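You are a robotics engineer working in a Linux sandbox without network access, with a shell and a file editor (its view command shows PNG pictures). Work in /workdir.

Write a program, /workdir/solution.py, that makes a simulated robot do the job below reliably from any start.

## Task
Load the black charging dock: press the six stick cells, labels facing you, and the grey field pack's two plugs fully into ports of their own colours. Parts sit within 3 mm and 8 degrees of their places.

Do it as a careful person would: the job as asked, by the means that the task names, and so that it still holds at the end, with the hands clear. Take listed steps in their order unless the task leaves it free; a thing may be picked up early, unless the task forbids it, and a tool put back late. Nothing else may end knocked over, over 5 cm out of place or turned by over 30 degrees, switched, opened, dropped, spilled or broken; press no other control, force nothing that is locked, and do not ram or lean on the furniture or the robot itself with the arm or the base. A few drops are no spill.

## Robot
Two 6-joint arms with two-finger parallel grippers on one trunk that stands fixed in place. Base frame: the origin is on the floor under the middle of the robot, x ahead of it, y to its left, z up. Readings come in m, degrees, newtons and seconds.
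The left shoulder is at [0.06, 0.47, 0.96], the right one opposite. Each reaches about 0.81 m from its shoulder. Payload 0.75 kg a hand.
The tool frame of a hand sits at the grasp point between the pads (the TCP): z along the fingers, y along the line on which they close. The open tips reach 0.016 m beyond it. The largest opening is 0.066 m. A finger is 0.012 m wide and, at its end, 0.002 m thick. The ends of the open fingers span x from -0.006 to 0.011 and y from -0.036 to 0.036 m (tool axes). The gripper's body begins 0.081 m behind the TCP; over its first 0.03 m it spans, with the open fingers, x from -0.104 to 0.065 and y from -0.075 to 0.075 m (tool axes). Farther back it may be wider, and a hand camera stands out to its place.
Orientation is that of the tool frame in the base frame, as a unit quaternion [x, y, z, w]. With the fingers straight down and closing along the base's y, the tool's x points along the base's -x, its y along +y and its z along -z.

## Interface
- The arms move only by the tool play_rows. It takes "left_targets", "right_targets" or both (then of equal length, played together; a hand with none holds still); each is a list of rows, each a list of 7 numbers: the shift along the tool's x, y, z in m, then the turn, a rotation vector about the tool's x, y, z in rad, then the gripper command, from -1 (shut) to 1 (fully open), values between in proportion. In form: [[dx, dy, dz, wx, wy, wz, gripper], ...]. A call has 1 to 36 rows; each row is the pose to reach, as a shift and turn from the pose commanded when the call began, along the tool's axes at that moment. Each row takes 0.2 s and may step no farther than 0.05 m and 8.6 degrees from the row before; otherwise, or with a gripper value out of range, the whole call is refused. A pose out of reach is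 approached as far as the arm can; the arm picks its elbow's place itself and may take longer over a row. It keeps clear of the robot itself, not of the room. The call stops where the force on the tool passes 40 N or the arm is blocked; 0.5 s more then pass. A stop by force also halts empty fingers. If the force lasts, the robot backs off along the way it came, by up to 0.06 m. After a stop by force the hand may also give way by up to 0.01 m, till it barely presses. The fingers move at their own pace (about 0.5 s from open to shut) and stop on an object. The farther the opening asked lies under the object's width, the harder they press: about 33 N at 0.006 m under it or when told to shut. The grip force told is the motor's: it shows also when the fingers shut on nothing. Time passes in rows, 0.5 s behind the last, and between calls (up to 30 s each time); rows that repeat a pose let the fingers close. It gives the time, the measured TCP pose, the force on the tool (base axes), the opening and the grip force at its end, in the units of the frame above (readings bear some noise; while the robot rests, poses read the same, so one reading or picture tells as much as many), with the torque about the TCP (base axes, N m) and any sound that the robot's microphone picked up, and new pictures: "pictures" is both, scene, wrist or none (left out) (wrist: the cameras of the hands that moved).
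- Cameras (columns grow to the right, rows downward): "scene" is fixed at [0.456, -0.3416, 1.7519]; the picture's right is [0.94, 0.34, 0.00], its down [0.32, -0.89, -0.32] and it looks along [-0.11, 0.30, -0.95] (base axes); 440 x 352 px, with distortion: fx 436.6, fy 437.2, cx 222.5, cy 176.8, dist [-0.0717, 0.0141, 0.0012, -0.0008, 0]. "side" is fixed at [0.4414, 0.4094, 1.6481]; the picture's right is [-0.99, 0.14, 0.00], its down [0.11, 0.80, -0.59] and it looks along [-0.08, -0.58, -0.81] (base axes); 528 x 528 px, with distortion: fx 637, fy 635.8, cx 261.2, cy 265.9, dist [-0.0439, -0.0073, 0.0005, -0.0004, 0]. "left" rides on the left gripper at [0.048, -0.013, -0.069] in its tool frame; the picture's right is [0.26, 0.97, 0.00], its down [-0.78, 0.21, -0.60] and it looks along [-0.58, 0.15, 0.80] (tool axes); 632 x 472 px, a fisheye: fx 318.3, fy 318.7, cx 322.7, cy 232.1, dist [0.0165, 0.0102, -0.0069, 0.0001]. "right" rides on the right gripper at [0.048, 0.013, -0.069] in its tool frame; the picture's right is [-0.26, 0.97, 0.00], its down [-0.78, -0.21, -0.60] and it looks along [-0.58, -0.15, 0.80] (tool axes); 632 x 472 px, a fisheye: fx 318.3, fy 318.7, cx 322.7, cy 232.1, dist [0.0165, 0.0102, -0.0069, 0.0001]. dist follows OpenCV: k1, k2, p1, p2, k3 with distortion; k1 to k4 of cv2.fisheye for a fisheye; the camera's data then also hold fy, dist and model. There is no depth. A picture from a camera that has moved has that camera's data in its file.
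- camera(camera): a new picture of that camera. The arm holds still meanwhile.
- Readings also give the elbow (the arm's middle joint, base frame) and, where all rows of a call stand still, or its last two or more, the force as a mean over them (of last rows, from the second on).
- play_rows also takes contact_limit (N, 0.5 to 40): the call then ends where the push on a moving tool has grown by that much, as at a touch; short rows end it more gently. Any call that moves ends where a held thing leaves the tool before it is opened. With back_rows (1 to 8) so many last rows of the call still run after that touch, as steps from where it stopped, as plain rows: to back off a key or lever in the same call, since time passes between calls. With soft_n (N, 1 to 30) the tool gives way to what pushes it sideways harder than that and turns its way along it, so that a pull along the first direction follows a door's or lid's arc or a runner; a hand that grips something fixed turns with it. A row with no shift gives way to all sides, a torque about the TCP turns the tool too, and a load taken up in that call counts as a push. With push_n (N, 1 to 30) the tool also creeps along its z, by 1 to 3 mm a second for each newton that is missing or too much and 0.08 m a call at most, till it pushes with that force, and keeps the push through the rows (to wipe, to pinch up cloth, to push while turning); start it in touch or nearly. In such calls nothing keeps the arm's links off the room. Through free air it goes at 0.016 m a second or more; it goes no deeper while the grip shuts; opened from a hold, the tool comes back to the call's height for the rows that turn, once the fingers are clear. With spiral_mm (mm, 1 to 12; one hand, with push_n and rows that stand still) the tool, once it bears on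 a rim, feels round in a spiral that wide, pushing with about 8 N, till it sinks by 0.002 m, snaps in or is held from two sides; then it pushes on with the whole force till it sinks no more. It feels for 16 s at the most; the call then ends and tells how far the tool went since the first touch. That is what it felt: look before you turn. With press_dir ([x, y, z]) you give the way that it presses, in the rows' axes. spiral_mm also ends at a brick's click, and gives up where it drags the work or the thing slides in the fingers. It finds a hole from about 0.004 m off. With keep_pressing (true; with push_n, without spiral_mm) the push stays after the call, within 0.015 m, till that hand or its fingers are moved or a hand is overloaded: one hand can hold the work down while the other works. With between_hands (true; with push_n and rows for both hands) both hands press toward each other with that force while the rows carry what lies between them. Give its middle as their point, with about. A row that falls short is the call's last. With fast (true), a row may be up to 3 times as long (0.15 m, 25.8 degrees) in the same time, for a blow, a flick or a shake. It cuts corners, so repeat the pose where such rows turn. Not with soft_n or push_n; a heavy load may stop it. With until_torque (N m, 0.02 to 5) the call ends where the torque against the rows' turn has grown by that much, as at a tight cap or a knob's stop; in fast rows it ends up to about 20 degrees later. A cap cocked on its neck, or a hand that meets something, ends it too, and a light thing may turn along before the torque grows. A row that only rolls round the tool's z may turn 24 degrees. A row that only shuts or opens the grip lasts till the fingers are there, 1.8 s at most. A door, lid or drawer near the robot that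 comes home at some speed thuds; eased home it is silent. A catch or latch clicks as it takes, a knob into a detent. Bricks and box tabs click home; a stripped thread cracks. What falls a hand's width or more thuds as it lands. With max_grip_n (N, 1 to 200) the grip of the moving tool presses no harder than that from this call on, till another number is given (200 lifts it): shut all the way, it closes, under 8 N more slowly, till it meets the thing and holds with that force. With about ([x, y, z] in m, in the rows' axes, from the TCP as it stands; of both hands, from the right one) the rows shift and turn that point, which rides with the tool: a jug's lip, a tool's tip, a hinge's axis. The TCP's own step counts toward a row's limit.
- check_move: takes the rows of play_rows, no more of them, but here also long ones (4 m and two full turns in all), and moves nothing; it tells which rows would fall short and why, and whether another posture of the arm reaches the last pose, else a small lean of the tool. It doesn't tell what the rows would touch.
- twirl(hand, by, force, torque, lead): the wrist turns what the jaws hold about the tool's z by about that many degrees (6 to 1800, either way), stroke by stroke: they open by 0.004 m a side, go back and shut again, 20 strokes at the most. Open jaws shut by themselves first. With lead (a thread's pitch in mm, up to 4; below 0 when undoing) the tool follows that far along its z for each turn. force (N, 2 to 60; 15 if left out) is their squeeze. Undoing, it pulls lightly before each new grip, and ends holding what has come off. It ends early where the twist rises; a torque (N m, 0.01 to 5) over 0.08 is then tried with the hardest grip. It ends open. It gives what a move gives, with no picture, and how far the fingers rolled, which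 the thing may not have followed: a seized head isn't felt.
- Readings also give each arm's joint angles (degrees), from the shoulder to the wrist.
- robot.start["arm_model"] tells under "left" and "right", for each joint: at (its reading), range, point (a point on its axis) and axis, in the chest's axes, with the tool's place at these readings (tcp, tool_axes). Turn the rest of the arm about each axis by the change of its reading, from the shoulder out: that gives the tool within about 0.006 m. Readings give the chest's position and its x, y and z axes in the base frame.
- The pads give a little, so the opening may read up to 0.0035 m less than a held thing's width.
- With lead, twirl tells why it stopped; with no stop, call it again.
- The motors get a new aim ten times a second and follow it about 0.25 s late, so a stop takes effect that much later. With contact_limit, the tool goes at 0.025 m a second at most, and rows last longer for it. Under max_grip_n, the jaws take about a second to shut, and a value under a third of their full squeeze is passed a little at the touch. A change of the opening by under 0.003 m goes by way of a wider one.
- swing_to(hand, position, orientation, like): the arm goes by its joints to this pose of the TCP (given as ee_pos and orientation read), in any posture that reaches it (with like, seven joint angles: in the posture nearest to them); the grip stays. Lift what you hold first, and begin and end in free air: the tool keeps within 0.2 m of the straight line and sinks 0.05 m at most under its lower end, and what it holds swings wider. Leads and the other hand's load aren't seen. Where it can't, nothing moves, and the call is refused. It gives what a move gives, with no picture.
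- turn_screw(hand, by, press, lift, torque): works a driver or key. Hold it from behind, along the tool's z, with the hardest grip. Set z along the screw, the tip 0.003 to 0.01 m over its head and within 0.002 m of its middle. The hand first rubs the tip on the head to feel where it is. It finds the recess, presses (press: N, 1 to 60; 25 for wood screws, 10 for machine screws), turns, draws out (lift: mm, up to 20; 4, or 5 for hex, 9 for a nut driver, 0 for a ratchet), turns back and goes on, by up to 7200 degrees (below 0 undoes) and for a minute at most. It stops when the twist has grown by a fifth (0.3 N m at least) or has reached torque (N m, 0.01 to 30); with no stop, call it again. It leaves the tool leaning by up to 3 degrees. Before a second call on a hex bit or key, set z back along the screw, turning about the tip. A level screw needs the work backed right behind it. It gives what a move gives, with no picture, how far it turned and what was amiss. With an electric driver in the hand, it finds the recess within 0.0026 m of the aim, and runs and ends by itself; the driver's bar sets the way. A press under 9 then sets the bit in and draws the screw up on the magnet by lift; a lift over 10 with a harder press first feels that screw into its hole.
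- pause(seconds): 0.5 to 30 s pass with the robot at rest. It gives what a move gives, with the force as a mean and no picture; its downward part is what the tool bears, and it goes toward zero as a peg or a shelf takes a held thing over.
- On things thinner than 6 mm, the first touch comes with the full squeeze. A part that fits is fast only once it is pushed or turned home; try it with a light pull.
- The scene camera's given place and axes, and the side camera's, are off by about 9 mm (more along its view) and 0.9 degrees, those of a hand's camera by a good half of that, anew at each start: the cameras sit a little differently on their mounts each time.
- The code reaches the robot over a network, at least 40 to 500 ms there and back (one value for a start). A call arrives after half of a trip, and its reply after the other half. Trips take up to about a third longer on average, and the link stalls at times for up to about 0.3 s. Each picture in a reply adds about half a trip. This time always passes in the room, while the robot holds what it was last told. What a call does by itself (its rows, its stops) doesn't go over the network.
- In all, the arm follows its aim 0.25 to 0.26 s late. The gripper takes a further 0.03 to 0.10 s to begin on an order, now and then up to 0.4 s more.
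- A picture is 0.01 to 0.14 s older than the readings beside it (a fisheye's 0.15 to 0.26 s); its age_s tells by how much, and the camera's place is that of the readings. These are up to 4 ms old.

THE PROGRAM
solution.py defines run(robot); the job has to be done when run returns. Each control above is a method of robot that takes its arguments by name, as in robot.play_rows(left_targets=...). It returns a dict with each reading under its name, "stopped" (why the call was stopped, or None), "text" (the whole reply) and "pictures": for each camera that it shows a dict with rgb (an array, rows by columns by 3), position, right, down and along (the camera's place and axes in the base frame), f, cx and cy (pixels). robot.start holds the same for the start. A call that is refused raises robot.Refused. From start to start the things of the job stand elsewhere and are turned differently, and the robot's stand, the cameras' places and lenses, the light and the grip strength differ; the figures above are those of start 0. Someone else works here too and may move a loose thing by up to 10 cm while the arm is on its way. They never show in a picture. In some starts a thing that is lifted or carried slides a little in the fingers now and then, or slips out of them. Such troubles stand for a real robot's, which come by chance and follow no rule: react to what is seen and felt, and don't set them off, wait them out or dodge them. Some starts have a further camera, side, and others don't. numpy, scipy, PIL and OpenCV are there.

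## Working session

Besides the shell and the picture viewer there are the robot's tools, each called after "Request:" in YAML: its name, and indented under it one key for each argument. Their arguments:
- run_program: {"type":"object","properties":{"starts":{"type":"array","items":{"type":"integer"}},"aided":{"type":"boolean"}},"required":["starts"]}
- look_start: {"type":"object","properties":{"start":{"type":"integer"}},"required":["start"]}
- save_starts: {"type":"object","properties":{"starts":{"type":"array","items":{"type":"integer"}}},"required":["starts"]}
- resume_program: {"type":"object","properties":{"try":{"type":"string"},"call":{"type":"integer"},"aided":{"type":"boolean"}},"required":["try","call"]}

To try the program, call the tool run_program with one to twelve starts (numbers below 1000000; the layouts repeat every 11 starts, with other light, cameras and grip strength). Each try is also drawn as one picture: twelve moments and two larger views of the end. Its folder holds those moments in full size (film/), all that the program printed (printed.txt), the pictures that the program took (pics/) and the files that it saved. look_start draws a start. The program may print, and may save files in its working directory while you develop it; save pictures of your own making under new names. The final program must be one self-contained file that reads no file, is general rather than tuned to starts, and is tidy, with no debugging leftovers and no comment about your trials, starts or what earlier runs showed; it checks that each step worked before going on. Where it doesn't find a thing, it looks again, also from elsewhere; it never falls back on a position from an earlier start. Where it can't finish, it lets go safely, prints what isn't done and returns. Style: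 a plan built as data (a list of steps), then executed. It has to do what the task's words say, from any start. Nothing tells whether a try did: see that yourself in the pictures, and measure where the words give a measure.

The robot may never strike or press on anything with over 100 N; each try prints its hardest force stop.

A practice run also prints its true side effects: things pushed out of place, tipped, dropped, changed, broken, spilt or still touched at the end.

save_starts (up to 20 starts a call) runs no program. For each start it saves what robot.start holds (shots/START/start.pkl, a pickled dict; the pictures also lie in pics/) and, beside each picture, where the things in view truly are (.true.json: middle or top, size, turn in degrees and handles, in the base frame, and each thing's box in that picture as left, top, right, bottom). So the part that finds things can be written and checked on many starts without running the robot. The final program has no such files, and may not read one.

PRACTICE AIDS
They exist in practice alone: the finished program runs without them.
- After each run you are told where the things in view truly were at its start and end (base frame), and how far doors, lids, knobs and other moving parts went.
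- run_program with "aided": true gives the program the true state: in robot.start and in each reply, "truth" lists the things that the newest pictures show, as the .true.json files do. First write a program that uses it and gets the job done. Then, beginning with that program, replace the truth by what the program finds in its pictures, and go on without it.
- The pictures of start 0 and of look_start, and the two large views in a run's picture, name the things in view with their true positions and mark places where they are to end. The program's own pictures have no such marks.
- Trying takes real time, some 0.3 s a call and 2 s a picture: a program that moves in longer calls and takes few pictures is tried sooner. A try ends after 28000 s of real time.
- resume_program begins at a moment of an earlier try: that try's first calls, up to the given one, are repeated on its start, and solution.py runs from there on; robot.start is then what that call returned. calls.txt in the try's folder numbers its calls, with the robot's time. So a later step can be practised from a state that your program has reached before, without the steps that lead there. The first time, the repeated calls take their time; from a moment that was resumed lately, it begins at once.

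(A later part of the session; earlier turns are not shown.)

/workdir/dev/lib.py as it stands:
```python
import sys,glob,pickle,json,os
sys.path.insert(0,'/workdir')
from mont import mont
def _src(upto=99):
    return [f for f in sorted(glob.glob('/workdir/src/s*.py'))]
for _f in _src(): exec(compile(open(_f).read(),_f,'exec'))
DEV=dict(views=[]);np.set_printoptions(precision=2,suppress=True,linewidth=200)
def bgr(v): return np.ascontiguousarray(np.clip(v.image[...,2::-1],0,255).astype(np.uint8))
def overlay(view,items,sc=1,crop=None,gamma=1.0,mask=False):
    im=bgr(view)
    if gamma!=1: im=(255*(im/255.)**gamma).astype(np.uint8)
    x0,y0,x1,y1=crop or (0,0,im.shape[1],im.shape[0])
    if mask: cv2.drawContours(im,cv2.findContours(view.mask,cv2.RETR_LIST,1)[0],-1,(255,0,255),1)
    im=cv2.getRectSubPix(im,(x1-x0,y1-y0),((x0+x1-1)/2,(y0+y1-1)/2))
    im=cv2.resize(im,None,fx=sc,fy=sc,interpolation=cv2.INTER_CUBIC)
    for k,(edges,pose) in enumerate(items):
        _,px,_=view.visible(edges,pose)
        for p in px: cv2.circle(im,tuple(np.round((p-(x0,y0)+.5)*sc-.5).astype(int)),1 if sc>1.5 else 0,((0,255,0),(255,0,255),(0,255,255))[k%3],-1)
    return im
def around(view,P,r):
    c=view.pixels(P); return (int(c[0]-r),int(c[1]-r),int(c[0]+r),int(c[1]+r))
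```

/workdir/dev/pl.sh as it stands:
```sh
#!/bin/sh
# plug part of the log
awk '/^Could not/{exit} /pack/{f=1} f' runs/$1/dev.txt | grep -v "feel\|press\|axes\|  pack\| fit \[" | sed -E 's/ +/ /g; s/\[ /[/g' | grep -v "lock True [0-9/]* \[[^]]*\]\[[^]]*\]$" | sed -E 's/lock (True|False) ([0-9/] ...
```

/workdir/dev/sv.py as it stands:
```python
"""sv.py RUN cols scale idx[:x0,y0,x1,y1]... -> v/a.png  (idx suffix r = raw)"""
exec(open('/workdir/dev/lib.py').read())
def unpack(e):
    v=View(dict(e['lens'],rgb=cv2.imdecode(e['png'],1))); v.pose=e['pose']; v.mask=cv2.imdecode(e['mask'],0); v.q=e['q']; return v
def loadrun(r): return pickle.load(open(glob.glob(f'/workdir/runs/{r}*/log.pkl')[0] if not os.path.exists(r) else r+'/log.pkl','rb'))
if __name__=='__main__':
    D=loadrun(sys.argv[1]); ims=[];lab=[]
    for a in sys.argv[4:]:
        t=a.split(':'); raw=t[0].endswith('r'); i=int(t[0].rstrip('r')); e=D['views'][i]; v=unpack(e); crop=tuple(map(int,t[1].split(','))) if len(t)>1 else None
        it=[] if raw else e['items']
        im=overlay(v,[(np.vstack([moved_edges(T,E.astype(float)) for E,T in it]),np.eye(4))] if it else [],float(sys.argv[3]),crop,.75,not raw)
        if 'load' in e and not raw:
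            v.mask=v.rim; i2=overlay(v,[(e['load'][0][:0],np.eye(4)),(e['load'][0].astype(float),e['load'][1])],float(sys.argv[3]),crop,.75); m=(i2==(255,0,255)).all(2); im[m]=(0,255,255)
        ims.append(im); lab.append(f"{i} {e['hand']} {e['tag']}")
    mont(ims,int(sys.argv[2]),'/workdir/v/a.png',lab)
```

Request:
run_program:
  starts: [87,88,91,98,99,86]
  aided: true

```text
start 87: the program ran to its end; ended at 1278 s after 485 calls; force stops 0; side effects: none; picture: runs/021_start87/film.png
truly, at the start (base frame, m): stick cell middle [0.435, -0.094, 0.906], turned 90.0 degrees; stick cell middle [0.435, -0.03, 0.906], turned -90.0 degrees; stick cell middle [0.435, -0.126, 0.906], turned -90.0 degrees; stick cell middle [0.435, -0.19, 0.906], turned -90.0 degrees; stick cell middle [0.435, -0.062, 0.906], turned 0.0 degrees; stick cell middle [0.435, -0.158, 0.906], turned 0.0 degrees; field pack plug middle [0.474, 0.064, 0.883], turned 26.0 degrees; balance plug middle [0.474, 0.098, 0.879], turned -1.0 degrees; field pack lead middle [0.467, 0.064, 0.896]; balance lead middle [0.448, 0.104, 0.888]; spinner middle [0.51, -0.395, 0.998], turned -90.0 degrees; cracked airscrew middle [0.51, -0.395, 0.971], turned -65.0 degrees; field pack middle [0.564, 0.13, 0.882], turned -160.0 degrees; nut driver middle [0.655, -0.08, 0.877], turned 180.0 degrees
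truly, at the end (base frame, m): stick cell middle [0.572, -0.055, 0.92], turned -90.0 degrees; stick cell middle [0.571, -0.08, 0.92], turned -88.0 degrees; stick cell middle [0.571, -0.176, 0.92], turned -90.0 degrees; stick cell middle [0.571, -0.152, 0.92], turned -89.0 degrees; stick cell middle [0.571, -0.128, 0.92], turned -89.0 degrees; stick cell middle [0.571, -0.104, 0.92], turned -89.0 degrees; field pack plug middle [0.571, -0.026, 0.908], turned -88.0 degrees; balance plug middle [0.571, 0.004, 0.897], turned 88.0 degrees; spinner middle [0.51, -0.395, 0.998], turned -90.0 degrees; cracked airscrew middle [0.51, -0.395, 0.971], turned -65.0 degrees; new airscrew middle [0.5, -0.53, 0.89], turned 0.0 degrees; rear left propeller middle [0.41, 0.725, 0.901], turned -90.0 degrees; scrap tray middle [0.505, -0.627, 0.88], turned -90.0 degrees; rear left motor middle [0.399, 0.72, 0.889], turned to -0.0 degrees (shut 0.0, open 360.0); plywood strip middle [0.553, 0.616, 0.877], turned -117.0 degrees; tape measure middle [0.605, 0.554, 0.881], turned -114.0 degrees
truly, parts that move: rear left motor turns from 0 (shut) to 360 (open) degrees: -0 at the start, -0 to -0 on the way, -0 at the end; pitch stick turns from 0 (shut) to 27 (open) degrees: -0 at the start, -0 to -0 on the way, -0 at the end; roll gimbal turns from 0 (shut) to 25 (open) degrees: 0 at the start, 0 to 0 on the way, 0 at the end
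Setback: the yellow plug is not seen in the hand.
All cells and plugs are docked.
calls 485 views 105 cpu 205 MB 461

start 88: the program ran to its end; ended at 3198 s after 881 calls; force stops 0; side effects: none; picture: runs/021_start88/film.png
truly, at the start (base frame, m): stick cell middle [0.435, -0.094, 0.906], turned 90.0 degrees; stick cell middle [0.435, -0.03, 0.906], turned -90.0 degrees; stick cell middle [0.435, -0.126, 0.906], turned -90.0 degrees; stick cell middle [0.435, -0.19, 0.906], turned -90.0 degrees; stick cell middle [0.435, -0.062, 0.906], turned 0.0 degrees; stick cell middle [0.435, -0.158, 0.906], turned 0.0 degrees; field pack plug middle [0.474, 0.064, 0.882], turned -28.0 degrees; balance plug middle [0.473, 0.097, 0.879], turned -31.0 degrees; balance lead middle [0.447, 0.116, 0.888]; field pack lead middle [0.488, 0.078, 0.897]; spinner middle [0.51, -0.395, 0.998], turned -90.0 degrees; cracked airscrew middle [0.51, -0.395, 0.971], turned -65.0 degrees; field pack middle [0.564, 0.13, 0.882], turned -170.0 degrees; nut driver middle [0.655, -0.08, 0.877], turned 180.0 degrees
truly, at the end (base frame, m): stick cell middle [0.572, -0.056, 0.92], turned -89.0 degrees; stick cell middle [0.572, -0.08, 0.92], turned -89.0 degrees; stick cell middle [0.571, -0.175, 0.92], turned -91.0 degrees; stick cell middle [0.571, -0.152, 0.92], turned -89.0 degrees; stick cell middle [0.572, -0.128, 0.92], turned -89.0 degrees; stick cell middle [0.572, -0.104, 0.92], turned -89.0 degrees; field pack plug middle [0.502, 0.018, 0.884], turned -142.0 degrees; balance plug middle [0.571, 0.004, 0.897], turned -90.0 degrees; spinner middle [0.51, -0.395, 0.998], turned -90.0 degrees; cracked airscrew middle [0.51, -0.395, 0.971],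 turned -65.0 degrees; new airscrew middle [0.5, -0.53, 0.89], turned 0.0 degrees; scrap tray middle [0.505, -0.627, 0.88], turned -90.0 degrees; plywood strip middle [0.553, 0.616, 0.877], turned -117.0 degrees; tape measure middle [0.605, 0.554, 0.881], turned -114.0 degrees; tape measure hook middle [0.617, 0.534, 0.881], slid to -0.0 (shut 0.0, open 0.05)
truly, parts that move: rear left motor turns from 0 (shut) to 360 (open) degrees: -0 at the start, -0 to -0 on the way, -0 at the end; pitch stick turns from 0 (shut) to 27 (open) degrees: -0 at the start, -0 to -0 on the way, -0 at the end; tape measure hook slides from 0 (shut) to 50 (open) mm: -0 at the start, -0 to -0 on the way, -0 at the end
Setback: the yellow plug lies badly in the hand.
Setback: the fingers missed the white plug.
Not docked: yellow plug.
calls 881 views 220 cpu 854 MB 771

start 91: the program ran to its end; ended at 3314 s after 925 calls; force stops 0; side effects: none; picture: runs/021_start91/film.png
truly, at the start (base frame, m): stick cell middle [0.435, -0.144, 0.906], turned 90.0 degrees; stick cell middle [0.435, -0.08, 0.906], turned -90.0 degrees; stick cell middle [0.435, -0.176, 0.906], turned -90.0 degrees; stick cell middle [0.435, -0.24, 0.906], turned -90.0 degrees; stick cell middle [0.435, -0.112, 0.906], turned 0.0 degrees; stick cell middle [0.435, -0.208, 0.906], turned 0.0 degrees; field pack plug middle [0.474, 0.014, 0.882], turned -12.0 degrees; balance plug middle [0.476, 0.048, 0.879], turned -175.0 degrees; rear left propeller nut middle [0.399, 0.67, 0.908], turned -90.0 degrees; rear left propeller middle [0.41, 0.675, 0.901], turned -90.0 degrees; spinner middle [0.51, -0.445, 0.998], turned -90.0 degrees; plywood strip middle [0.553, 0.566, 0.877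], turned -117.0 degrees; rear left motor middle [0.399, 0.67, 0.889], turned to -0.0 degrees (shut 0.0, open 360.0); cracked airscrew middle [0.51, -0.445, 0.971], turned -65.0 degrees; tape measure middle [0.605, 0.504, 0.881], turned -114.0 degrees; drone antenna middle [0.504, 0.74, 0.94], turned -135.0 degrees
truly, at the end (base frame, m): stick cell middle [0.571, -0.106, 0.92], turned -88.0 degrees; stick cell middle [0.571, -0.13, 0.92], turned -88.0 degrees; stick cell middle [0.571, -0.226, 0.921], turned -91.0 degrees; stick cell middle [0.571, -0.203, 0.92], turned -89.0 degrees; stick cell middle [0.572, -0.178, 0.92], turned -89.0 degrees; stick cell middle [0.571, -0.155, 0.92], turned -89.0 degrees; field pack plug middle [0.571, -0.076, 0.907], turned -89.0 degrees; balance plug middle [0.436, -0.009, 0.898], turned -89.0 degrees; spinner middle [0.51, -0.445, 0.998], turned -90.0 degrees; cracked airscrew middle [0.51, -0.445, 0.971], turned -65.0 degrees; new airscrew middle [0.5, -0.58, 0.89], turned 0.0 degrees; scrap tray middle [0.505, -0.677, 0.88], turned -90.0 degrees
truly, parts that move: rear left motor turns from 0 (shut) to 360 (open) degrees: -0 at the start, -0 to -0 on the way, -0 at the end; pitch stick turns from 0 (shut) to 27 (open) degrees: -0 at the start, -0 to -0 on the way, -0 at the end; tape measure hook slides from 0 (shut) to 50 (open) mm: -0 at the start, -0 to -0 on the way, -0 at the end
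The white plug was not found.
Setback: the white plug is not seen in the hand.
Could not dock the plugs: dev time cap.
Could not dock the plugs: dev time cap.
Could not clear the hands: dev time cap.
Could not clear the hands: dev time cap.
Not docked: white plug.
calls 925 views 203 cpu 595 MB 713

start 98: the program ran to its end; ended at 1398 s after 501 calls; force stops 0; side effects: none; picture: runs/021_start98/film.png
truly, at the start (base frame, m): stick cell middle [0.435, -0.094, 0.906], turned 90.0 degrees; stick cell middle [0.435, -0.03, 0.906], turned -90.0 degrees; stick cell middle [0.435, -0.126, 0.906], turned -90.0 degrees; stick cell middle [0.435, -0.19, 0.906], turned -90.0 degrees; stick cell middle [0.435, -0.062, 0.906], turned 0.0 degrees; stick cell middle [0.435, -0.158, 0.906], turned 0.0 degrees; field pack plug middle [0.474, 0.064, 0.883], turned 26.0 degrees; balance plug middle [0.474, 0.098, 0.879], turned -1.0 degrees; field pack lead middle [0.467, 0.064, 0.896]; balance lead middle [0.448, 0.104, 0.888]; spinner middle [0.51, -0.395, 0.998], turned -90.0 degrees; cracked airscrew middle [0.51, -0.395, 0.971], turned -65.0 degrees; field pack middle [0.564, 0.13, 0.882], turned -160.0 degrees; nut driver middle [0.655, -0.08, 0.877], turned 180.0 degrees; new airscrew middle [0.5, -0.53, 0.89], turned 0.0 degrees; speed controller board middle [0.69, -0.21, 0.882], turned -90.0 degrees
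truly, at the end (base frame, m): stick cell middle [0.572, -0.056, 0.92], turned -89.0 degrees; stick cell middle [0.572, -0.08, 0.92], turned -88.0 degrees; stick cell middle [0.571, -0.177, 0.92], turned -91.0 degrees; stick cell middle [0.571, -0.152, 0.92], turned -89.0 degrees; stick cell middle [0.571, -0.128, 0.92], turned -89.0 degrees; stick cell middle [0.572, -0.105, 0.92], turned -89.0 degrees; field pack plug middle [0.57, -0.027, 0.908], turned -90.0 degrees; balance plug middle [0.571, 0.003, 0.897], turned 90.0 degrees; spinner middle [0.51, -0.395, 0.998], turned -90.0 degrees; cracked airscrew middle [0.51, -0.395, 0.971], turned -65.0 degrees; new airscrew middle [0.5, -0.53, 0.89], turned 0.0 degrees; scrap tray middle [0.505, -0.627, 0.88], turned -90.0 degrees; plywood strip middle [0.553, 0.616, 0.877], turned -117.0 degrees; tape measure middle [0.605, 0.554, 0.881], turned -114.0 degrees
truly, parts that move: rear left motor turns from 0 (shut) to 360 (open) degrees: -0 at the start, -0 to -0 on the way, -0 at the end; pitch stick turns from 0 (shut) to 27 (open) degrees: -0 at the start, -0 to -0 on the way, -0 at the end; tape measure hook slides from 0 (shut) to 50 (open) mm: -0 at the start, -0 to -0 on the way, -0 at the end
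Setback: the yellow plug is not seen in the hand.
All cells and plugs are docked.
calls 501 views 105 cpu 200 MB 440

start 99: the program ran to its end; ended at 2725 s after 859 calls; force stops 0; side effects: none; picture: runs/021_start99/film.png
truly, at the start (base frame, m): stick cell middle [0.435, -0.094, 0.906], turned 90.0 degrees; stick cell middle [0.435, -0.03, 0.906], turned -90.0 degrees; stick cell middle [0.435, -0.126, 0.906], turned -90.0 degrees; stick cell middle [0.435, -0.19, 0.906], turned -90.0 degrees; stick cell middle [0.435, -0.062, 0.906], turned 0.0 degrees; stick cell middle [0.435, -0.158, 0.906], turned 0.0 degrees; field pack plug middle [0.474, 0.064, 0.882], turned -28.0 degrees; balance plug middle [0.473, 0.097, 0.879], turned -31.0 degrees; balance lead middle [0.447, 0.116, 0.888]; spinner middle [0.51, -0.395, 0.998], turned -90.0 degrees; field pack lead middle [0.488, 0.078, 0.897]; cracked airscrew middle [0.51, -0.395, 0.971], turned -65.0 degrees; field pack middle [0.564, 0.13, 0.882], turned -170.0 degrees; new airscrew middle [0.5, -0.53, 0.89], turned 0.0 degrees; nut driver middle [0.655, -0.08, 0.877], turned 180.0 degrees
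truly, at the end (base frame, m): stick cell middle [0.572, -0.057, 0.92], turned -89.0 degrees; stick cell middle [0.572, -0.08, 0.92], turned -89.0 degrees; stick cell middle [0.571, -0.176, 0.92], turned -90.0 degrees; stick cell middle [0.571, -0.152, 0.92], turned -89.0 degrees; stick cell middle [0.571, -0.128, 0.92], turned -89.0 degrees; stick cell middle [0.572, -0.105, 0.92], turned -89.0 degrees; field pack plug middle [0.571, -0.026, 0.908], turned -88.0 degrees; balance plug middle [0.571, 0.004, 0.897], turned -93.0 degrees; spinner middle [0.51, -0.395, 0.998], turned -90.0 degrees; cracked airscrew middle [0.51, -0.395, 0.971], turned -65.0 degrees; new airscrew middle [0.5, -0.53, 0.89], turned 0.0 degrees; rear left propeller middle [0.41, 0.725, 0.901], turned -90.0 degrees; scrap tray middle [0.505, -0.627, 0.88], turned -90.0 degrees; rear left motor middle [0.399, 0.72, 0.889], turned to -0.0 degrees (shut 0.0, open 360.0); plywood strip middle [0.553, 0.616, 0.877], turned -117.0 degrees; tape measure middle [0.605, 0.554, 0.881], turned -114.0 degrees
truly, parts that move: rear left motor turns from 0 (shut) to 360 (open) degrees: -0 at the start, -0 to -0 on the way, -0 at the end; tape measure hook slides from 0 (shut) to 50 (open) mm: -0 at the start, -0 to -0 on the way, -0 at the end; pitch stick turns from 0 (shut) to 27 (open) degrees: -0 at the start, -0 to -0 on the way, -0 at the end; roll gimbal turns from 0 (shut) to 25 (open) degrees: 0 at the start, 0 to 0 on the way, 0 at the end
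Setback: the yellow plug lies badly in the hand.
Setback: the white plug is not seen in the hand.
Setback: the white plug does not sit in the white port.
Setback: the fingers missed the white plug.
All cells and plugs are docked.
calls 859 views 178 cpu 513 MB 671

start 86: the program ran to its end; ended at 1799 s after 761 calls; force stops 0; side effects: none; picture: runs/021_start86/film.png
truly, at the start (base frame, m): stick cell middle [0.385, -0.094, 0.906], turned 90.0 degrees; stick cell middle [0.385, -0.03, 0.906], turned -90.0 degrees; stick cell middle [0.385, -0.126, 0.906], turned -90.0 degrees; stick cell middle [0.385, -0.19, 0.906], turned -90.0 degrees; stick cell middle [0.385, -0.062, 0.906], turned 0.0 degrees; stick cell middle [0.385, -0.158, 0.906], turned 0.0 degrees; field pack plug middle [0.425, 0.064, 0.882], turned -150.0 degrees; balance plug middle [0.474, 0.004, 0.879], turned 71.0 degrees; field pack lead middle [0.437, 0.066, 0.896]; balance lead middle [0.435, 0.057, 0.885]; spinner middle [0.46, -0.395, 0.998], turned -90.0 degrees; cracked airscrew middle [0.46, -0.395, 0.971], turned -65.0 degrees; field pack middle [0.515, 0.108, 0.882], turned 169.0 degrees; nut driver middle [0.605, -0.08, 0.877], turned 180.0 degrees; flight battery middle [0.665, -0.009, 0.883], turned 91.0 degrees; blue battery plus lead middle [0.653, 0.087, 0.872]
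truly, at the end (base frame, m): stick cell middle [0.521, -0.055, 0.92], turned -89.0 degrees; stick cell middle [0.521, -0.08, 0.92], turned -89.0 degrees; stick cell middle [0.521, -0.176, 0.92], turned -90.0 degrees; stick cell middle [0.521, -0.152, 0.92], turned -90.0 degrees; stick cell middle [0.522, -0.128, 0.92], turned -90.0 degrees; stick cell middle [0.521, -0.105, 0.92], turned -89.0 degrees; field pack plug middle [0.521, -0.026, 0.908], turned -90.0 degrees; balance plug middle [0.521, 0.004, 0.898], turned -90.0 degrees; spinner middle [0.46, -0.395, 0.998], turned -90.0 degrees; cracked airscrew middle [0.46, -0.395, 0.971], turned -65.0 degrees; new airscrew middle [0.45, -0.53, 0.89], turned 0.0 degrees; scrap tray middle [0.455, -0.627, 0.88], turned -90.0 degrees; rear left propeller middle [0.36, 0.725, 0.901], turned -90.0 degrees; rear left motor middle [0.348, 0.72, 0.889], turned to -0.0 degrees (shut 0.0, open 360.0); plywood strip middle [0.502, 0.617, 0.877], turned -117.0 degrees; tape measure middle [0.554, 0.554, 0.881], turned -114.0 degrees
truly, parts that move: rear left motor turns from 0 (shut) to 360 (open) degrees: -0 at the start, -0 to -0 on the way, -0 at the end; tape measure hook slides from 0 (shut) to 50 (open) mm: -0 at the start, -0 to -0 on the way, -0 at the end; pitch stick turns from 0 (shut) to 27 (open) degrees: -0 at the start, -0 to -0 on the way, -0 at the end
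All cells and plugs are docked.
calls 761 views 140 cpu 305 MB 517
```

```bash
cd /workdir && for s in 87 88 91 98 99 86; do echo "--- $s"; grep '^==.*plug\|^Setback\|not found' runs/021_start$s/dev.txt | sed 's/ plug / /; s/hazard/hz/; s/the //g'; done
```

```text
--- 87
==  yellow wide spare slot call 317 left side 270 tilt 45 10.0 24 hz 0.61 t 804.9
Setback: yellow is not seen in hand.
==  yellow yellow port call 374 right side 0 tilt 55 10.0 10 hz 0.0 t 947.8
==  white white port call 431 left side 0 tilt 62 14.72 6 hz 0.02 t 1131.0
--- 88
==  yellow wide spare slot call 323 right side 0 tilt 40 10.0 10 hz 0.0 t 846.2
==  yellow yellow port call 388 right side 0 tilt 55 10.0 10 hz 0.0 t 1072.5
Setback: yellow lies badly in hand.
==  yellow pull call 446 left side 0 tilt 39 8.0 16 hz 0.0 t 1315.4
==  white pull call 488 left side 0 tilt 48 8.0 16 hz 0.0 t 1495.1
==  yellow pull call 537 left side 0 tilt 72 8.0 16 hz 1.09 t 1705.0
==  white pull call 580 left side 0 tilt 30 8.0 16 hz 0.04 t 1896.2
==  yellow pull call 628 left side 0 tilt 40 8.0 16 hz 0.0 t 2125.1
==  yellow pull call 677 left side 0 tilt 39 8.0 16 hz 0.98 t 2364.6
==  white white port call 760 left side 0 tilt 55 10.0 24 hz 0.1 t 2697.9
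Setback: fingers missed white plug.
==  white white port call 793 left side 0 tilt 62 14.72 10 hz 0.42 t 2826.7
--- 91
==  yellow wide spare slot call 316 right side 0 tilt 30 10.0 10 hz 0.0 t 782.7
==  yellow yellow port call 377 right side 0 tilt 55 10.0 10 hz 0.0 t 992.5
The white was not found.
==  white pull call 705 left side 0 tilt 122 8.0 16 hz 0.73 t 2613.3
==  white table call 744 left side 0 tilt 90 12.3 10 hz 0.57 t 2761.8
Setback: white is not seen in hand.
==  white table call 793 left side 180 tilt 110 13.6 6 hz 1.68 t 2966.1
==  white narrow spare slot call 838 left side 0 tilt 55 10.0 10 hz 0.53 t 3138.9
--- 98
==  yellow wide spare slot call 319 left side 270 tilt 45 10.0 24 hz 0.66 t 872.2
Setback: yellow is not seen in hand.
==  yellow yellow port call 390 right side 0 tilt 55 10.0 10 hz 0.0 t 1044.1
==  white white port call 450 left side 180 tilt 62 14.72 10 hz 0.0 t 1250.6
--- 99
==  yellow wide spare slot call 326 right side 0 tilt 40 10.0 10 hz 0.0 t 846.4
==  yellow yellow port call 445 right side 0 tilt 55 10.0 10 hz 0.0 t 1221.7
Setback: yellow lies badly in hand.
==  yellow yellow port call 506 right side 0 tilt 55 10.0 10 hz 0.9 t 1434.2
==  white pull call 567 left side 0 tilt 42 8.0 16 hz 0.47 t 1633.8
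==  white table call 608 left side 0 tilt 110 13.6 6 hz 0.18 t 1809.0
==  white white port call 646 left side 180 tilt 55 15.0 10 hz 0.0 t 1952.3
Setback: white is not seen in hand.
Setback: white does not sit in white port.
==  white narrow spare slot call 724 left side 0 tilt 35 15.0 6 hz 1.31 t 2195.8
Setback: fingers missed white plug.
==  white pull call 770 left side 0 tilt 75 8.0 16 hz 0.6 t 2416.3
==  white white port call 806 left side 0 tilt 55 15.0 6 hz 0.01 t 2569.3
--- 86
==  yellow wide spare slot call 373 left side 0 tilt 30 10.0 10 hz 0.78 t 832.7
==  yellow yellow port call 425 right side 0 tilt 55 10.0 10 hz 0.0 t 800.5
==  white pull call 513 right side 0 tilt 76 8.0 16 hz 0.03 t 1099.2
==  white narrow spare slot call 553 left side 90 tilt 62 14.72 10 hz 0.07 t 1314.1
==  white table call 668 left side 180 tilt 90 12.3 10 hz 0.03 t 1551.0
==  white white port call 705 left side 0 tilt 55 10.0 10 hz 0.0 t 1664.6
```

```bash
cd /workdir && sh dev/pl.sh 021_start88 | grep -v '^ \[v' | cut -c1-170 | head -120
```

```text
 seek yellow plug 0.85 [-96.92 240.38 -0.32]
 study yellow plug 0.81 0.15 (array([-96.75, 240.09, -0.66]), 0, 62)
 seek white plug 0.76 [-97.21 273.63 -0.77]
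 study white plug 0.64 0.0 (array([-97.19, 273.27, -1. ]), 2, 59)
plan 3 4.4
== yellow plug the wide spare slot call 323 right side 0 tilt 40 10.0 10 hazard 0.0 t 846.2
 confirm 0.85 [0.01 0.01 -0.02 -0.53 0.11 0.39]
 confirm 0.73 [-0. -0. 0.01 0.07 0.08 -0.09]
 grasp error [0.64 0.5 0.44]
 soft width 15.5 6.7 903.9
 width 14.7 23.9 905.2
 study yellow plug 0.84 0.1 (array([-136.16, 181.56, 20.63]), 22, 1)
 study white plug 0.71 0.0 (array([-94.26, 274.06, -0.4 ]), 12, 63)
plan 2 2.51
== yellow plug the yellow port call 388 right side 0 tilt 55 10.0 10 hazard 0.0 t 1072.5
 confirm 0.81 [0. 0.02 0.01 -0.48 -0.07 -0.28]
 confirm 0.86 [-0.01 -0.07 -0.02 0.73 -0.02 0.24]
 grasp error [1.67 -0.22 -0.1 ]
 soft width 15.5 3.8 1135.0
 width 14.7 23.6 1136.2
Setback: the yellow plug lies badly in the hand.
 study yellow plug 0.73 0.06 (array([-62.65, 194.28, 1.86]), 67, -23)
 study white plug 0.31 0.0 (array([-59.02, 251.04, 32.54]), 141, -179)
 study white plug 0.66 0.0 (array([-65.27, 230.25, 0.86]), 29, 83)
plan 1 0
plan 1 0
== yellow plug pull call 446 left side 0 tilt 39 8.0 16 hazard 0.0 t 1315.4
 grasp error [0.01 -1.01 0.33]
 soft width 3.4 7.2 1363.5
 width 3.4 6.8 1364.8
 study yellow plug 0.86 0.07 (array([-131.98, 246.13, 3.41]), 73, -85)
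 study white plug 0.79 0.0 (array([-54.8 , 230.29, 2.38]), 57, -148)
plan 1 0
plan 4 16.64
== white plug pull call 488 left side 0 tilt 48 8.0 16 hazard 0.0 t 1495.1
 grasp error [-0.77 -0.67 2.16]
 soft width 2.3 4.2 1537.3
 width 2.3 3.9 1538.6
 study yellow plug 0.75 0.03 (array([-130.39, 244.2 , 4.49]), 78, -82)
 study yellow plug 0.77 0.06 (array([-130.49, 244.08, 4.41]), 78, -83)
 study white plug 0.42 0.01 (array([-102.65, 302.59, 8.85]), 105, -53)
 study white plug 0.68 0.01 (array([-117.62, 298.98, -0.49]), 11, 78)
plan 1 0
plan 1 0
plan 1 0
plan 1 0
== yellow plug pull call 537 left side 0 tilt 72 8.0 16 hazard 1.09 t 1705.0
 grasp error [0.09 0.15 0.29]
 soft width 3.7 7.0 1748.9
 width 3.7 6.3 1750.2
 study yellow plug 0.46 0.01 (array([-165.32, 259.74, 28.5 ]), 141, 37)
 study yellow plug 0.9 0.09 (array([-150.93, 254.72, 3.36]), 72, -85)
 study white plug 0.71 0.01 (array([-129.51, 309.01, 0.61]), 26, 70)
plan 1 0
plan 4 17.13
== white plug pull call 580 left side 0 tilt 30 8.0 16 hazard 0.04 t 1896.2
 grasp error [0.99 -0.9 -2.04]
 soft width 2.0 5.0 1939.9
 width 2.0 4.4 1941.1
 study yellow plug 0.89 0.02 (array([-148.51, 272.34, 3.94]), 70, -86)
 study yellow plug 0.89 0.05 (array([-148.63, 272.26, 3.73]), 70, -86)
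 study yellow plug 0.87 0.06 (array([-148.56, 272.2 , 3.73]), 70, -86)
 study white plug 0.8 0.0 (array([-183.27, 327.48, 0.04]), 44, -166)
plan 1 0
== yellow plug pull call 628 left side 0 tilt 40 8.0 16 hazard 0.0 t 2125.1
 grasp error [-1.79 0.51 -0.31]
 soft width 3.4 7.0 2167.6
 width 3.4 6.4 2168.9
 study yellow plug 0.7 0.02 (array([-159.68, 297.91, 6.52]), 58, -65)
 study yellow plug 0.65 0.0 (array([-159.28, 298.29, 7.02]), 58, 116)
 study yellow plug 0.69 0.03 (array([-159.67, 297.83, 6.5 ]), 57, -64)
 study white plug 0.68 0.0 (array([-196.07, 307.1 , -0.42]), 28, -134)
plan 1 0
== yellow plug pull call 677 left side 0 tilt 39 8.0 16 hazard 0.98 t 2364.6
 grasp error [-2.47 -0.08 -1.39]
 soft width 3.0 9.9 2401.9
 width 3.0 9.4 2403.2
 study yellow plug 0.06 0.02 (array([-149.7 , 360.96, 7.65]), 52, -52)
 seek yellow plug 0.33 [-184.29 296.88 -0.58]
 seek yellow plug 0.39 [-190.86 307.64 11.53]
 seek yellow plug 0.59 [74.48 374.67 11.2 ]
 study yellow plug 0.88 0.15 (array([84.58, 372.06, 4.95]), 90, -88)
 study white plug 0.4 0.0 (array([-194.06, 335.52, -20.56]), 29, -150)
 study white plug 0.68 0.02 (array([-200.24, 347.66, -0.29]), 35, 16)
plan 1 0
plan 1 0
plan 1 0
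plan 1 0
plan 2 2.84
== white plug the white port call 760 left side 0 tilt 55 10.0 24 hazard 0.1 t 2697.9
 confirm 0.6 [0.1 0.05 -0.03 0.09 -0.21 -0.02]
 confirm 0.42 [0.11 -0.01 0.06 1.14 1.52 0.88]
 confirm wide 0.49 [0.04 0.09 -0.09 7.73 -0.5 -1.48]
 grasp error [-0.02 -1.29 -0.39]
 soft width 4.8999999999999995 7.6 2746.0
 width 3.6 24.1 2747.3
Setback: the fingers missed the white plug.
 study yellow plug 0.88 0.19 (array([85.55, 371.46, 3.86]), 91, -89)
 study white plug 0.75 0.01 (array([-206.71, 347.86, 2.72]), 90, 7)
plan 1 0
plan 1 0
plan 1 0
plan 1 0
plan 2 5.84
== white plug the white port call 793 left side 0 tilt 62 14.72 10 hazard 0.42 t 2826.7
 confirm 0.6 [-0.03 0.04 0.02 -0.32 -0.38 -0.71]
 confirm 0.66 [0.01 -0.02 0. 0.42 0.37 -0.12]
 grasp error [0.87 -1.32 -1.59]
 soft width 15.4 4.9 2874.7
 width 14.0 24.2 2875.9
 !! c820 play_rows None ['heard: snap']
 seated white plug the white port 0.72 [0.01 0.05 -0.11] 2.2
 study yellow plug 0.87 0.12 (array([85.9 , 371.66, 3.6 ]), 90, -89)
plan 1 0
plan 1 0
plan 1 0
plan 1 0
plan 1 0
 study yellow plug 0.86 0.17 (array([85.61, 371.36, 3.97]), 91, -89)
plan 1 0
```

```bash
cd /workdir && for s in 88 99; do echo "--- $s"; awk '/^== *yellow plug the yellow port/{f++} f==1' runs/021_start$s/dev.txt | grep -v 'axes\|fit \[\|pack' | head -24 | cut -c1-210; done; for s in 87 98; do echo "--- $s"; awk '/^== *yellow plug the wide/{f++} f==1' runs/021_start$s/dev.txt | grep -v 'axes\|fit \[\|pack' | head -22 | cut -c1-210; done
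```

```text
--- 88
==  yellow plug the yellow port call 388 right side 0 tilt 55 10.0 10 hazard 0.0 t 1072.5
  [v80 c394] right lock True 166/193 [-0.06  0.08  0.05][0.15 0.49 0.28]
    confirm 0.81 [ 0.    0.02  0.01 -0.48 -0.07 -0.28]
  [v81 c396] right lock True 137/168 [-0.09  0.05 -0.  ][ 0.22 -0.1   0.24]
    confirm 0.86 [-0.01 -0.07 -0.02  0.73 -0.02  0.24]
    grasp error [ 1.67 -0.22 -0.1 ]
    soft width 15.5 3.8 1135.0
    width 14.7 23.6 1136.2
  [v82 c404] right lock True 147/161 [ 0.04 -0.1   0.02][-0.22  0.26 -0.01] load [37]/[54] [ 1.09  1.01 -1.39][1.77 0.24 1.14] at [-137.41  179.92   45.  ]
  [v83 c406] right lock True 103/122 [-0.02 -0.01  0.03][ 0.18  0.09 -0.25] load [46]/[52] [ 1.3  26.07  0.3 ][-1.47  0.15  1.87] at [ -8.21 150.18  50.09]
Setback: the yellow plug lies badly in the hand.
  [v84 c417] left lock True 220/230 [-0.22  0.04 -0.13][-0.41  0.54  0.78]
  [v85 c420] left lock True 180/186 [ 0.03 -0.03  0.03][-0.05  0.13 -0.29]
  [v86 c423] left lock True 103/112 [-0.15  0.02  0.05][0.12 0.21 0.36]
  [v87 c425] left lock True 112/140 [-0.02 -0.02  0.03][ 0.09  0.1  -0.47]
    study yellow plug 0.73 0.06 (array([-62.65, 194.28,   1.86]), 67, -23)
  [v88 c428] left lock True 172/187 [-0.06 -0.04 -0.09][-0.43  0.19  0.09]
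  [v89 c431] left lock True 122/127 [-0.1   0.12  0.03][-0.01 -0.24  0.75]
  [v90 c437] right lock True 39/51 [-0.01  0.    0.03][ 0.2   0.16 -0.07]
  [v91 c442] left lock True 97/107 [ 0.03 -0.05 -0.01][ 0.09  0.18 -0.84]
    study white plug 0.31 0.0 (array([-59.02, 251.04,  32.54]), 141, -179)
  [v92 c444] left lock True 116/120 [0.05 0.09 0.04][ 0.19  0.48 -0.97]
  [v93 c446] left lock True 66/74 [-0.05  0.02 -0.06][-0.07  0.25  0.09]
    study white plug 0.66 0.0 (array([-65.27, 230.25,   0.86]), 29, 83)
--- 99
==  yellow plug the yellow port call 445 right side 0 tilt 55 10.0 10 hazard 0.0 t 1221.7
  [v86 c451] right lock True 150/198 [-0.05  0.11  0.04][ 0.4   0.38 -0.17]
    confirm 0.75 [-0.   -0.01 -0.05  0.73 -0.42  0.09]
  [v87 c453] right lock True 121/151 [-0.12  0.07  0.11][0.43 0.45 0.1 ]
    confirm 0.7 [ 0.    0.01 -0.04  0.79 -0.19 -0.09]
    grasp error [ 0.39 -0.09  1.41]
    soft width 15.7 6.7 1311.8
    width 14.8 33.0 1313.2
  [v88 c461] right lock True 122/146 [-0.11 -0.05  0.1 ][ 0.23 -0.04  0.17] load [42]/[50] [  0.59 -13.98   0.02][ 2.91  0.26 -4.01] at [-135.86  180.85   31.49]
Setback: the yellow plug lies badly in the hand.
  [v89 c463] right lock True 119/128 [-0.01  0.03 -0.02][ 0.04 -0.06 -0.13] load [35]/[49] [ 0.21  1.09 -0.01][ 0.11  0.36 -0.36] at [-137.02  183.32   40.07]
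  [v90 c465] right lock True 82/84 [-0.03  0.05  0.04][0.14 0.27 0.11] load [25]/[49] [-0.01  0.61  0.46][-0.05  0.41  0.14] at [-137.39  183.4    24.19]
    feel [-0.1  -0.25 -0.08] [-0.01  0.31  0.36  0.15 -0.17  0.03] None 0 -0.7 1.0
    feel [-0.1  -0.26 -2.19] [-0.18  0.03  0.27 -0.26  0.02  0.14] (np.float64(-1.2), 0.9) 0 0.7 1.0
    press [-0.1  -0.26  3.11] [-0.18  0.03  0.27 -0.26  0.02  0.14] 1
    press [ 0.02 -0.05  2.6 ] [-0.07 -0.12 -0.21  0.35  0.34 -0.19] 2
    press [-0.12  0.2   1.68] [ 0.05 -0.43  0.07 -0.33  0.06  0.12] 3
    press [-0.14  0.42  0.68] [ 0.06 -0.6  -0.16 -0.42  0.16  0.16] 4
  [v91 c485] left lock True 174/199 [-0.02 -0.01  0.16][-0.02  0.4   0.12]
  [v92 c487] left lock True 217/226 [0.03 0.07 0.01][ 0.07  0.14 -0.02]
  [v93 c492] right lock True 192/200 [ 0.03 -0.01  0.09][ 0.18  0.24 -0.41]
  [v94 c494] right lock True 199/205 [-0.06  0.12  0.12][ 0.15  0.78 -0.16]
    study yellow plug 0.88 0.12 (array([-136.53,  182.43,   18.43]), 14, 0)
  [v95 c499] left lock True 142/157 [-0.04 -0.07  0.01][-0.29  0.89  0.27]
--- 87
==  yellow plug the wide spare slot call 317 left side 270 tilt 45 10.0 24 hazard 0.61 t 804.9
  [v67 c320] left lock True 61/75 [-0.29 -0.05  0.1 ][ 0.08 -0.13  1.58]
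    confirm 0.58 [-0.   -0.02  0.01  0.48 -0.58  0.14]
  [v68 c322] left lock True 37/46 [-0.04 -0.01 -0.06][-0.26 -0.15  0.52]
    confirm 0.52 [ 0.01  0.01 -0.02 -0.23 -0.37 -0.08]
    grasp error [0.53 0.64 1.57]
    soft width 7.1000000000000005 22.9 836.7
    width 7.1000000000000005 22.7 838.0
  [v69 c330] left lock True 72/93 [-0.02  0.03  0.03][ 0.03 -0.38  0.17] load [8]/[45] [-0.12 -0.01  0.07][ 0.06  0.14 -0.06] at [-98.4  241.09  23.57]
Setback: the yellow plug is not seen in the hand.
  [v70 c333] left lock True 140/160 [-0.19 -0.09  0.11][0.18 0.06 0.89] load [29]/[31] [ -0.92 -12.85  -0.46][-7.99 -0.16  0.19] at [-133.68  171.1    48.  ]
  [v71 c335] left lock True 116/137 [-0.1   0.01  0.12][ 0.03  0.93 -0.17] load [28]/[31] [-0.54  0.41 -0.11][-0.2  -0.1   0.24] at [-134.56  182.28   40.59]
  [v72 c337] left lock True 85/114 [ 0.05 -0.02 -0.09][ 0.05 -0.64  0.25] load [13]/[32] [ 0.17  0.9  -0.36][ 0.1   0.24 -0.42] at [-135.5   182.54   24.76]
    feel [-1.36 -0.57 -1.2 ] [ 0.11  0.25  0.29 -0.04 -0.05  0.05] None 0 -0.7 1.0
    feel [-1.47 -0.46 -5.42] [-0.11 -0.05  0.04  0.07 -0.02 -0.31] (np.float64(-1.3625501443476216), np.float64(-0.07317205670138505)) 0 0.6 2.0
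    press [-0.45  1.48 -0.12] [-0.11 -0.05  0.04  0.07 -0.02 -0.31] 1
  [v73 c352] left lock True 184/203 [-0.05  0.    0.04][-0.24  0.75  0.45]
  [v74 c355] left lock True 195/201 [ 0.03  0.05 -0.02][0.09 0.2  0.08]
  [v75 c359] right lock True 203/207 [ 0.03 -0.01  0.04][-0.01  0.1  -0.07]
  [v76 c361] right lock True 215/221 [ 0.01  0.06 -0.08][-0.2   0.15  0.34]
    study yellow plug 0.9 0.12 (array([-136.13,  182.34,   17.12]), 6, 2)
  [v77 c366] left lock True 114/123 [-0.05 -0.02 -0.03][-0.34  0.79  0.59]
--- 98
==  yellow plug the wide spare slot call 319 left side 270 tilt 45 10.0 24 hazard 0.66 t 872.2
  [v67 c322] left lock True 97/128 [-0.1   0.05 -0.01][-0.37  0.06  0.99]
    confirm 0.5 [ 0.   -0.04  0.04  1.34 -0.51  0.38]
  [v68 c324] left lock True 46/69 [-0.05 -0.08 -0.05][-0.15  0.01  0.01]
    confirm 0.49 [ 0.02 -0.04  0.06  1.29  0.16 -0.23]
    grasp error [ 3.   -0.5   2.04]
    grasp error [4.   0.81 3.39]
    grasp error [3.03 0.68 2.35]
    soft width 7.7 6.5 916.1
    width 7.8 6.9 917.4
  [v69 c340] left lock True 59/89 [ 0.04 -0.15  0.04][-0.24 -0.1   0.29] load [6]/[34] [-0.25  0.12  0.11][ 0.14  0.38 -0.15] at [-98.43 243.35  22.34]
Setback: the yellow plug is not seen in the hand.
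  [v70 c343] left lock True 156/186 [-0.12 -0.06  0.05][0.06 0.12 0.6 ] load [20]/[28] [ -1.9  -19.5    0.98][-7.12 -0.46  4.46] at [-136.86  168.64   44.61]
  [v71 c345] left lock True 120/131 [-0.11 -0.02 -0.07][ 0.13 -0.36  0.74] load [24]/[28] [-2.04 16.83 -0.23][-3.1  -0.41  0.69] at [-136.22  182.9    40.44]
  [v72 c347] left lock True 118/142 [-0.1  -0.18  0.03][0.04 0.52 0.2 ] load [11]/[28] [-0.25  0.19 -0.07][ 0.24  0.21 -0.08] at [-134.52  182.47   28.21]
    feel [-2.41  0.05 -3.64] [ 0.08  0.39  0.34  0.19 -0.13 -0.01] None 0 -0.7 1.0
    press [0.12 2.4  1.66] [ 0.08  0.39  0.34  0.19 -0.13 -0.01] 1
    press [1.14 1.75 1.45] [ 0.24  0.22 -0.6  -0.34  0.94  0.13] 2
    press [1.18 1.36 1.4 ] [ 0.09 -0.18 -0.46 -0.33  0.46 -0.27] 3
    press [1.2  1.49 1.28] [ 0.1  -0.41 -0.6  -0.36  0.55 -0.04] 4
    press [1.2  1.49 1.28] [ 0.1  -0.66 -0.68 -0.51  0.54 -0.06] 5
    press [1.24 1.44 1.32] [ 0.09 -1.   -0.51 -0.92  0.25  0.25] 6
```

```bash
cd /workdir && sh dev/pl.sh 021_start91 | grep -v '^ \[v' | cut -c1-170 | sed -n 12,80p; cat dev/tr.py | head -20
```

```text
 study yellow plug 0.83 0.11 (array([-135.92, 181.69, 19.06]), 12, 3)
 study white plug 0.72 0.02 (array([-98.42, 272.96, 5.34]), 10, 81)
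plan 2 1.76
== yellow plug the yellow port call 377 right side 0 tilt 55 10.0 10 hazard 0.0 t 992.5
 confirm 0.82 [0.01 0.03 -0.01 -0.22 0.06 -0.23]
 confirm 0.81 [-0. -0.01 -0.02 0.33 0.01 -0.12]
 grasp error [-2.61 0.05 -0.04]
 soft width 15.299999999999999 5.7 1084.8
 width 14.5 33.3 1086.2
 !! c420 play_rows None ['heard: snap']
 seated yellow plug the yellow port 0.77 [0.1 0.04 0.05] 1.3
 study white plug 0.37 0.0 (array([-112.37, 215.38, -4. ]), 76, 83)
 study white plug 0.49 0.0 (array([-62.89, 251.64, 14.95]), 81, 101)
 study white plug 0.47 0.0 (array([-64.79, 247.66, 16.41]), 96, 124)
 seek white plug 0.49 [85.04 455.25 8.8 ]
 study white plug 0.29 0.01 (array([72.61, 445.24, 30. ]), 137, 26)
 seek white plug 0.1 [-280.32 228.08 -10.73]
 seek white plug 0.56 [-70.88 236.59 2.12]
 study white plug 0.5 0.0 (array([-71.18, 235.38, 8.22]), 105, 92)
 study white plug 0.51 0.06 (array([-64.57, 249.96, 5.63]), 78, -136)
 study white plug 0.47 0.0 (array([-65.24, 250.79, 7.33]), 83, -131)
 seek white plug 0.5 [85.22 541.04 -5.2 ]
 study white plug 0.42 0.01 (array([65.4 , 565.4 , 16.48]), 120, -7)
 study white plug 0.45 0.0 (array([88.65, 545.27, -5.89]), 62, -5)
 study white plug 0.47 0.0 (array([66.85, 562.36, 20.74]), 139, 45)
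 seek white plug 0.48 [-57.99 248.99 1.39]
 study white plug 0.49 0.01 (array([-71.47, 234.64, 8.54]), 106, 94)
 study white plug 0.45 0.0 (array([-66.6 , 249.82, 21.63]), 114, 145)
 study white plug 0.44 0.0 (array([-67.13, 251.77, 18.77]), 114, -57)
The white plug was not found.
 study white plug 0.32 0.01 (array([-120.66, 236.54, 20.81]), 139, -4)
 study white plug 0.45 0.0 (array([-63.27, 251.42, 15.1 ]), 74, -67)
 study white plug 0.44 0.03 (array([-68.28, 237.36, -0.15]), 87, -88)
 seek white plug 0.61 [-66.96 250.91 21.45]
 study white plug 0.65 0.01 (array([-66.61, 250.88, 20.78]), 118, -92)
plan 1 0
plan 1 0
plan 1 0
plan 1 0
plan 1 0
 study white plug 0.66 0.01 (array([-66.6 , 250.85, 20.77]), 118, -93)
plan 1 0
== white plug pull call 705 left side 0 tilt 122 8.0 16 hazard 0.73 t 2613.3
 grasp error [0.01 -0.62 1.55]
 soft width 1.8 5.1 2651.3
 width 1.8 5.4 2652.7
 study white plug 0.66 0.02 (array([-102.82, 271.22, 2.88]), 85, -58)
plan 4 20.85
== white plug the table call 744 left side 0 tilt 90 12.3 10 hazard 0.57 t 2761.8
 confirm 0.57 [0.04 -0.02 -0.02 1.11 0.79 1.01]
 confirm 0.47 [0.03 0.08 -0.03 -2.9 2.43 2.36]
 grasp error [-1.95 0.02 0.41]
 soft width 15.100000000000001 4.2 2793.8
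 width 14.0 28.7 2795.2
Setback: the white plug is not seen in the hand.
 study white plug 0.43 0.0 (array([-70.43, 241.48, 9.78]), 92, 167)
 study white plug 0.75 0.0 (array([-86.72, 259.36, 3.29]), 89, 106)
plan 1 0
plan 4 25.81
== white plug the table call 793 left side 180 tilt 110 13.6 6 hazard 1.68 t 2966.1
 confirm 0.64 [0.01 -0. 0.04 -0.55 0. 0.19]
 confirm 0.65 [0.01 0.01 0.04 -0.21 -0.21 0.29]
 grasp error [-2.67 -0.92 -3.83]
 grasp error [-1.46 -1.98 -0.04]
 soft width 14.7 8.3 3020.6
 width 14.0 31.0 3022.0
 study white plug 0.66 0.0 (array([-152.37, 297.82, 1.09]), 69, 14)
plan 3 10.03
== white plug the narrow spare slot call 838 left side 0 tilt 55 10.0 10 hazard 0.53 t 3138.9
"""tr.py RUN name... : truth changes over time"""
import pickle,sys,glob,numpy as np
D=pickle.load(open(glob.glob(f'/workdir/runs/{sys.argv[1]}*/log.pkl')[0],'rb')); last={}
for n,t in D['truths']:
    for o in t:
        if o['name'] in sys.argv[2:]:
            v=np.r_[np.array(o['centre'])*1000,o.get('yaw',0),o.get('tilt',0)]
            if o['name'] not in last or np.abs(v-last[o['name']]).max()>2.5: print(n,o['name'],v.round()); last[o['name']]=v
```

```bash
cd /workdir && for s in 87 88 91 98 99 86; do echo "--- $s"; grep -h 'width' runs/021_start$s/dev.txt | awk '{ if ($1=="soft") {a=sprintf("%.1f/%.0f",$3,$4)} else {printf "%s>%.1f/%.0f  ", a,$2,$3} } END {print ""}'; done; sed -n 336,346p runs/021_start98/calls.txt | cut -c1-300; ls runs/021_start98
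```

```text
--- 87
11.4/7>10.8/33  11.4/6>10.7/32  6.1/14>6.1/14  6.1/18>6.1/17  11.6/7>11.1/32  11.5/6>11.0/33  11.4/7>11.0/32  7.1/23>7.1/23  15.6/6>14.6/32  14.6/7>13.8/34  
--- 88
11.6/7>11.1/24  11.7/4>10.8/24  6.3/20>6.3/20  6.2/19>6.2/19  11.5/10>10.7/24  11.7/4>11.1/23  11.8/4>11.3/24  15.5/7>14.7/24  15.5/4>14.7/24  3.4/7>3.4/7  2.3/4>2.3/4  3.7/7>3.7/6  2.0/5>2.0/4  3.4/7>3.4/6  3.0/10>3.0/9  4.9/8>3.6/24  15.4/5>14.0/24  
--- 91
11.6/8>10.7/34  11.5/6>10.9/33  6.2/17>6.2/16  6.7/7>6.7/7  11.8/8>11.0/33  11.2/11>10.9/33  11.8/6>10.8/32  15.2/5>14.5/30  15.3/6>14.5/33  1.8/5>1.8/5  15.1/4>14.0/29  14.7/8>14.0/31  14.3/7>14.0/31  
--- 98
11.6/7>10.9/24  11.6/4>11.0/24  6.6/7>6.6/7  6.0/19>6.0/19  11.8/4>10.9/24  11.7/4>11.3/24  11.7/9>11.1/24  7.7/6>7.8/7  16.1/5>15.0/24  14.6/6>14.4/22  
--- 99
11.1/12>11.1/33  11.4/6>10.8/33  6.4/8>5.6/33  6.0/23>6.0/23  11.5/7>11.0/33  11.2/11>10.9/33  11.1/7>10.9/33  15.4/7>14.7/33  15.7/7>14.8/33  15.7/6>14.7/32  2.1/4>2.1/4  14.6/7>13.9/32  14.4/5>13.6/29  0.1/0>0.1/0  1.6/8>1.6/8  14.6/7>14.0/32  
--- 86
11.5/6>11.1/24  11.7/4>10.9/24  6.2/20>6.2/20  6.1/20>6.1/20  11.6/4>11.1/24  11.5/9>11.1/24  11.9/4>11.2/23  15.4/7>15.0/24  15.2/6>14.8/24  0.5/23>0.5/23  7.1/17>7.1/17  15.2/5>14.3/22  14.4/6>14.2/22  
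336 912.2 s play_rows
337 916.1 s play_rows
338 917.4 s play_rows
339 919.6 s play_rows
340 920.0 s camera
341 931.2 s play_rows
342 937.9 s play_rows
343 938.2 s camera
344 945.8 s play_rows
345 946.2 s camera
346 953.7 s play_rows
calls.txt
ck2.pkl
dev.txt
film
film.png
log.pkl
pics
printed.txt
solution.py
```

```bash
cd /workdir && python3 dev/sv.py 021_start88 3 0.8 81r 82 83 84r 85r 87r && sed -n 402,417p runs/021_start88/calls.txt | tr '\n' ';' && python3 dev/tr.py 021_start88 'field pack plug' 'field pack' | head -40
```

```text
402 1136.2 s play_rows;403 1138.4 s play_rows;404 1138.5 s camera;405 1144.7 s play_rows;406 1144.9 s camera;407 1151.6 s play_rows;408 1153.1 s play_rows;409 1155.6 s play_rows;410 1158.3 s play_rows;411 1160.4 s play_rows;412 1161.8 s play_rows;413 1170.0 s play_rows;414 1174.8 s play_rows;415 1182.8 s play_rows;416 1184.9 s play_rows;417 1185.0 s camera;1 field pack plug [474.  64. 882. -28.   0.]
1 field pack [ 564.  130.  882. -170.    0.]
338 field pack plug [471.  64. 903. -29.   1.]
340 field pack plug [435.   7. 933. -90.   1.]
341 field pack plug [434.   6. 925. -90.   1.]
343 field pack plug [433.   7. 909. -90.   1.]
346 field pack plug [434.   5. 906. -90.   1.]
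349 field pack plug [435.   6. 903. -90.   1.]
350 field pack plug [435.   6. 900. -90.   2.]
354 field pack plug [438.   9. 902. -86.  21.]
403 field pack plug [439.   8. 926. -90.  42.]
405 field pack plug [571. -26. 931. -93.  24.]
405 field pack [ 575.  112.  882. -152.    0.]
407 field pack plug [476.  64. 934. -91.   1.]
408 field pack plug [476.  64. 916. -91.   1.]
409 field pack plug [ 496.   23.  876. -113.   67.]
455 field pack plug [ 495.   27.  876. -126.   69.]
457 field pack plug [ 495.   33.  892. -135.   62.]
458 field pack plug [ 422.   93.  884. -144.   54.]
458 field pack [ 564.  123.  882. -165.    0.]
459 field pack plug [ 428.   85.  876. -130.   77.]
460 field pack plug [ 433.   82.  877. -161.   73.]
498 field pack plug [ 433.   77.  877. -158.   73.]
499 field pack plug [ 427.  103.  878. -164.   77.]
500 field pack plug [ 429.  105.  878. -156.   79.]
501 field pack plug [ 432.   99.  877. -135.   89.]
502 field pack plug [ 434.   89.  877. -137.   84.]
503 field pack plug [ 433.   79.  876. -153.   78.]
545 field pack plug [ 430.   84.  873. -150.   84.]
547 field pack plug [ 430.   94.  885. -158.   47.]
548 field pack plug [ 397.  120.  895. -125.   67.]
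548 field pack [ 549.  126.  882. -171.    0.]
549 field pack plug [ 397.  116.  878. -127.   69.]
550 field pack plug [ 414.   90.  877. -159.   72.]
588 field pack plug [ 413.   91.  877. -155.   73.]
590 field pack plug [ 409.  100.  880. -168.   56.]
591 field pack plug [413. 150. 882. 158.  49.]
592 field pack plug [ 414.  138.  879. -155.   69.]
593 field pack plug [ 412.  133.  879. -156.   69.]
594 field pack plug [ 415.  107.  878. -158.   70.]
```

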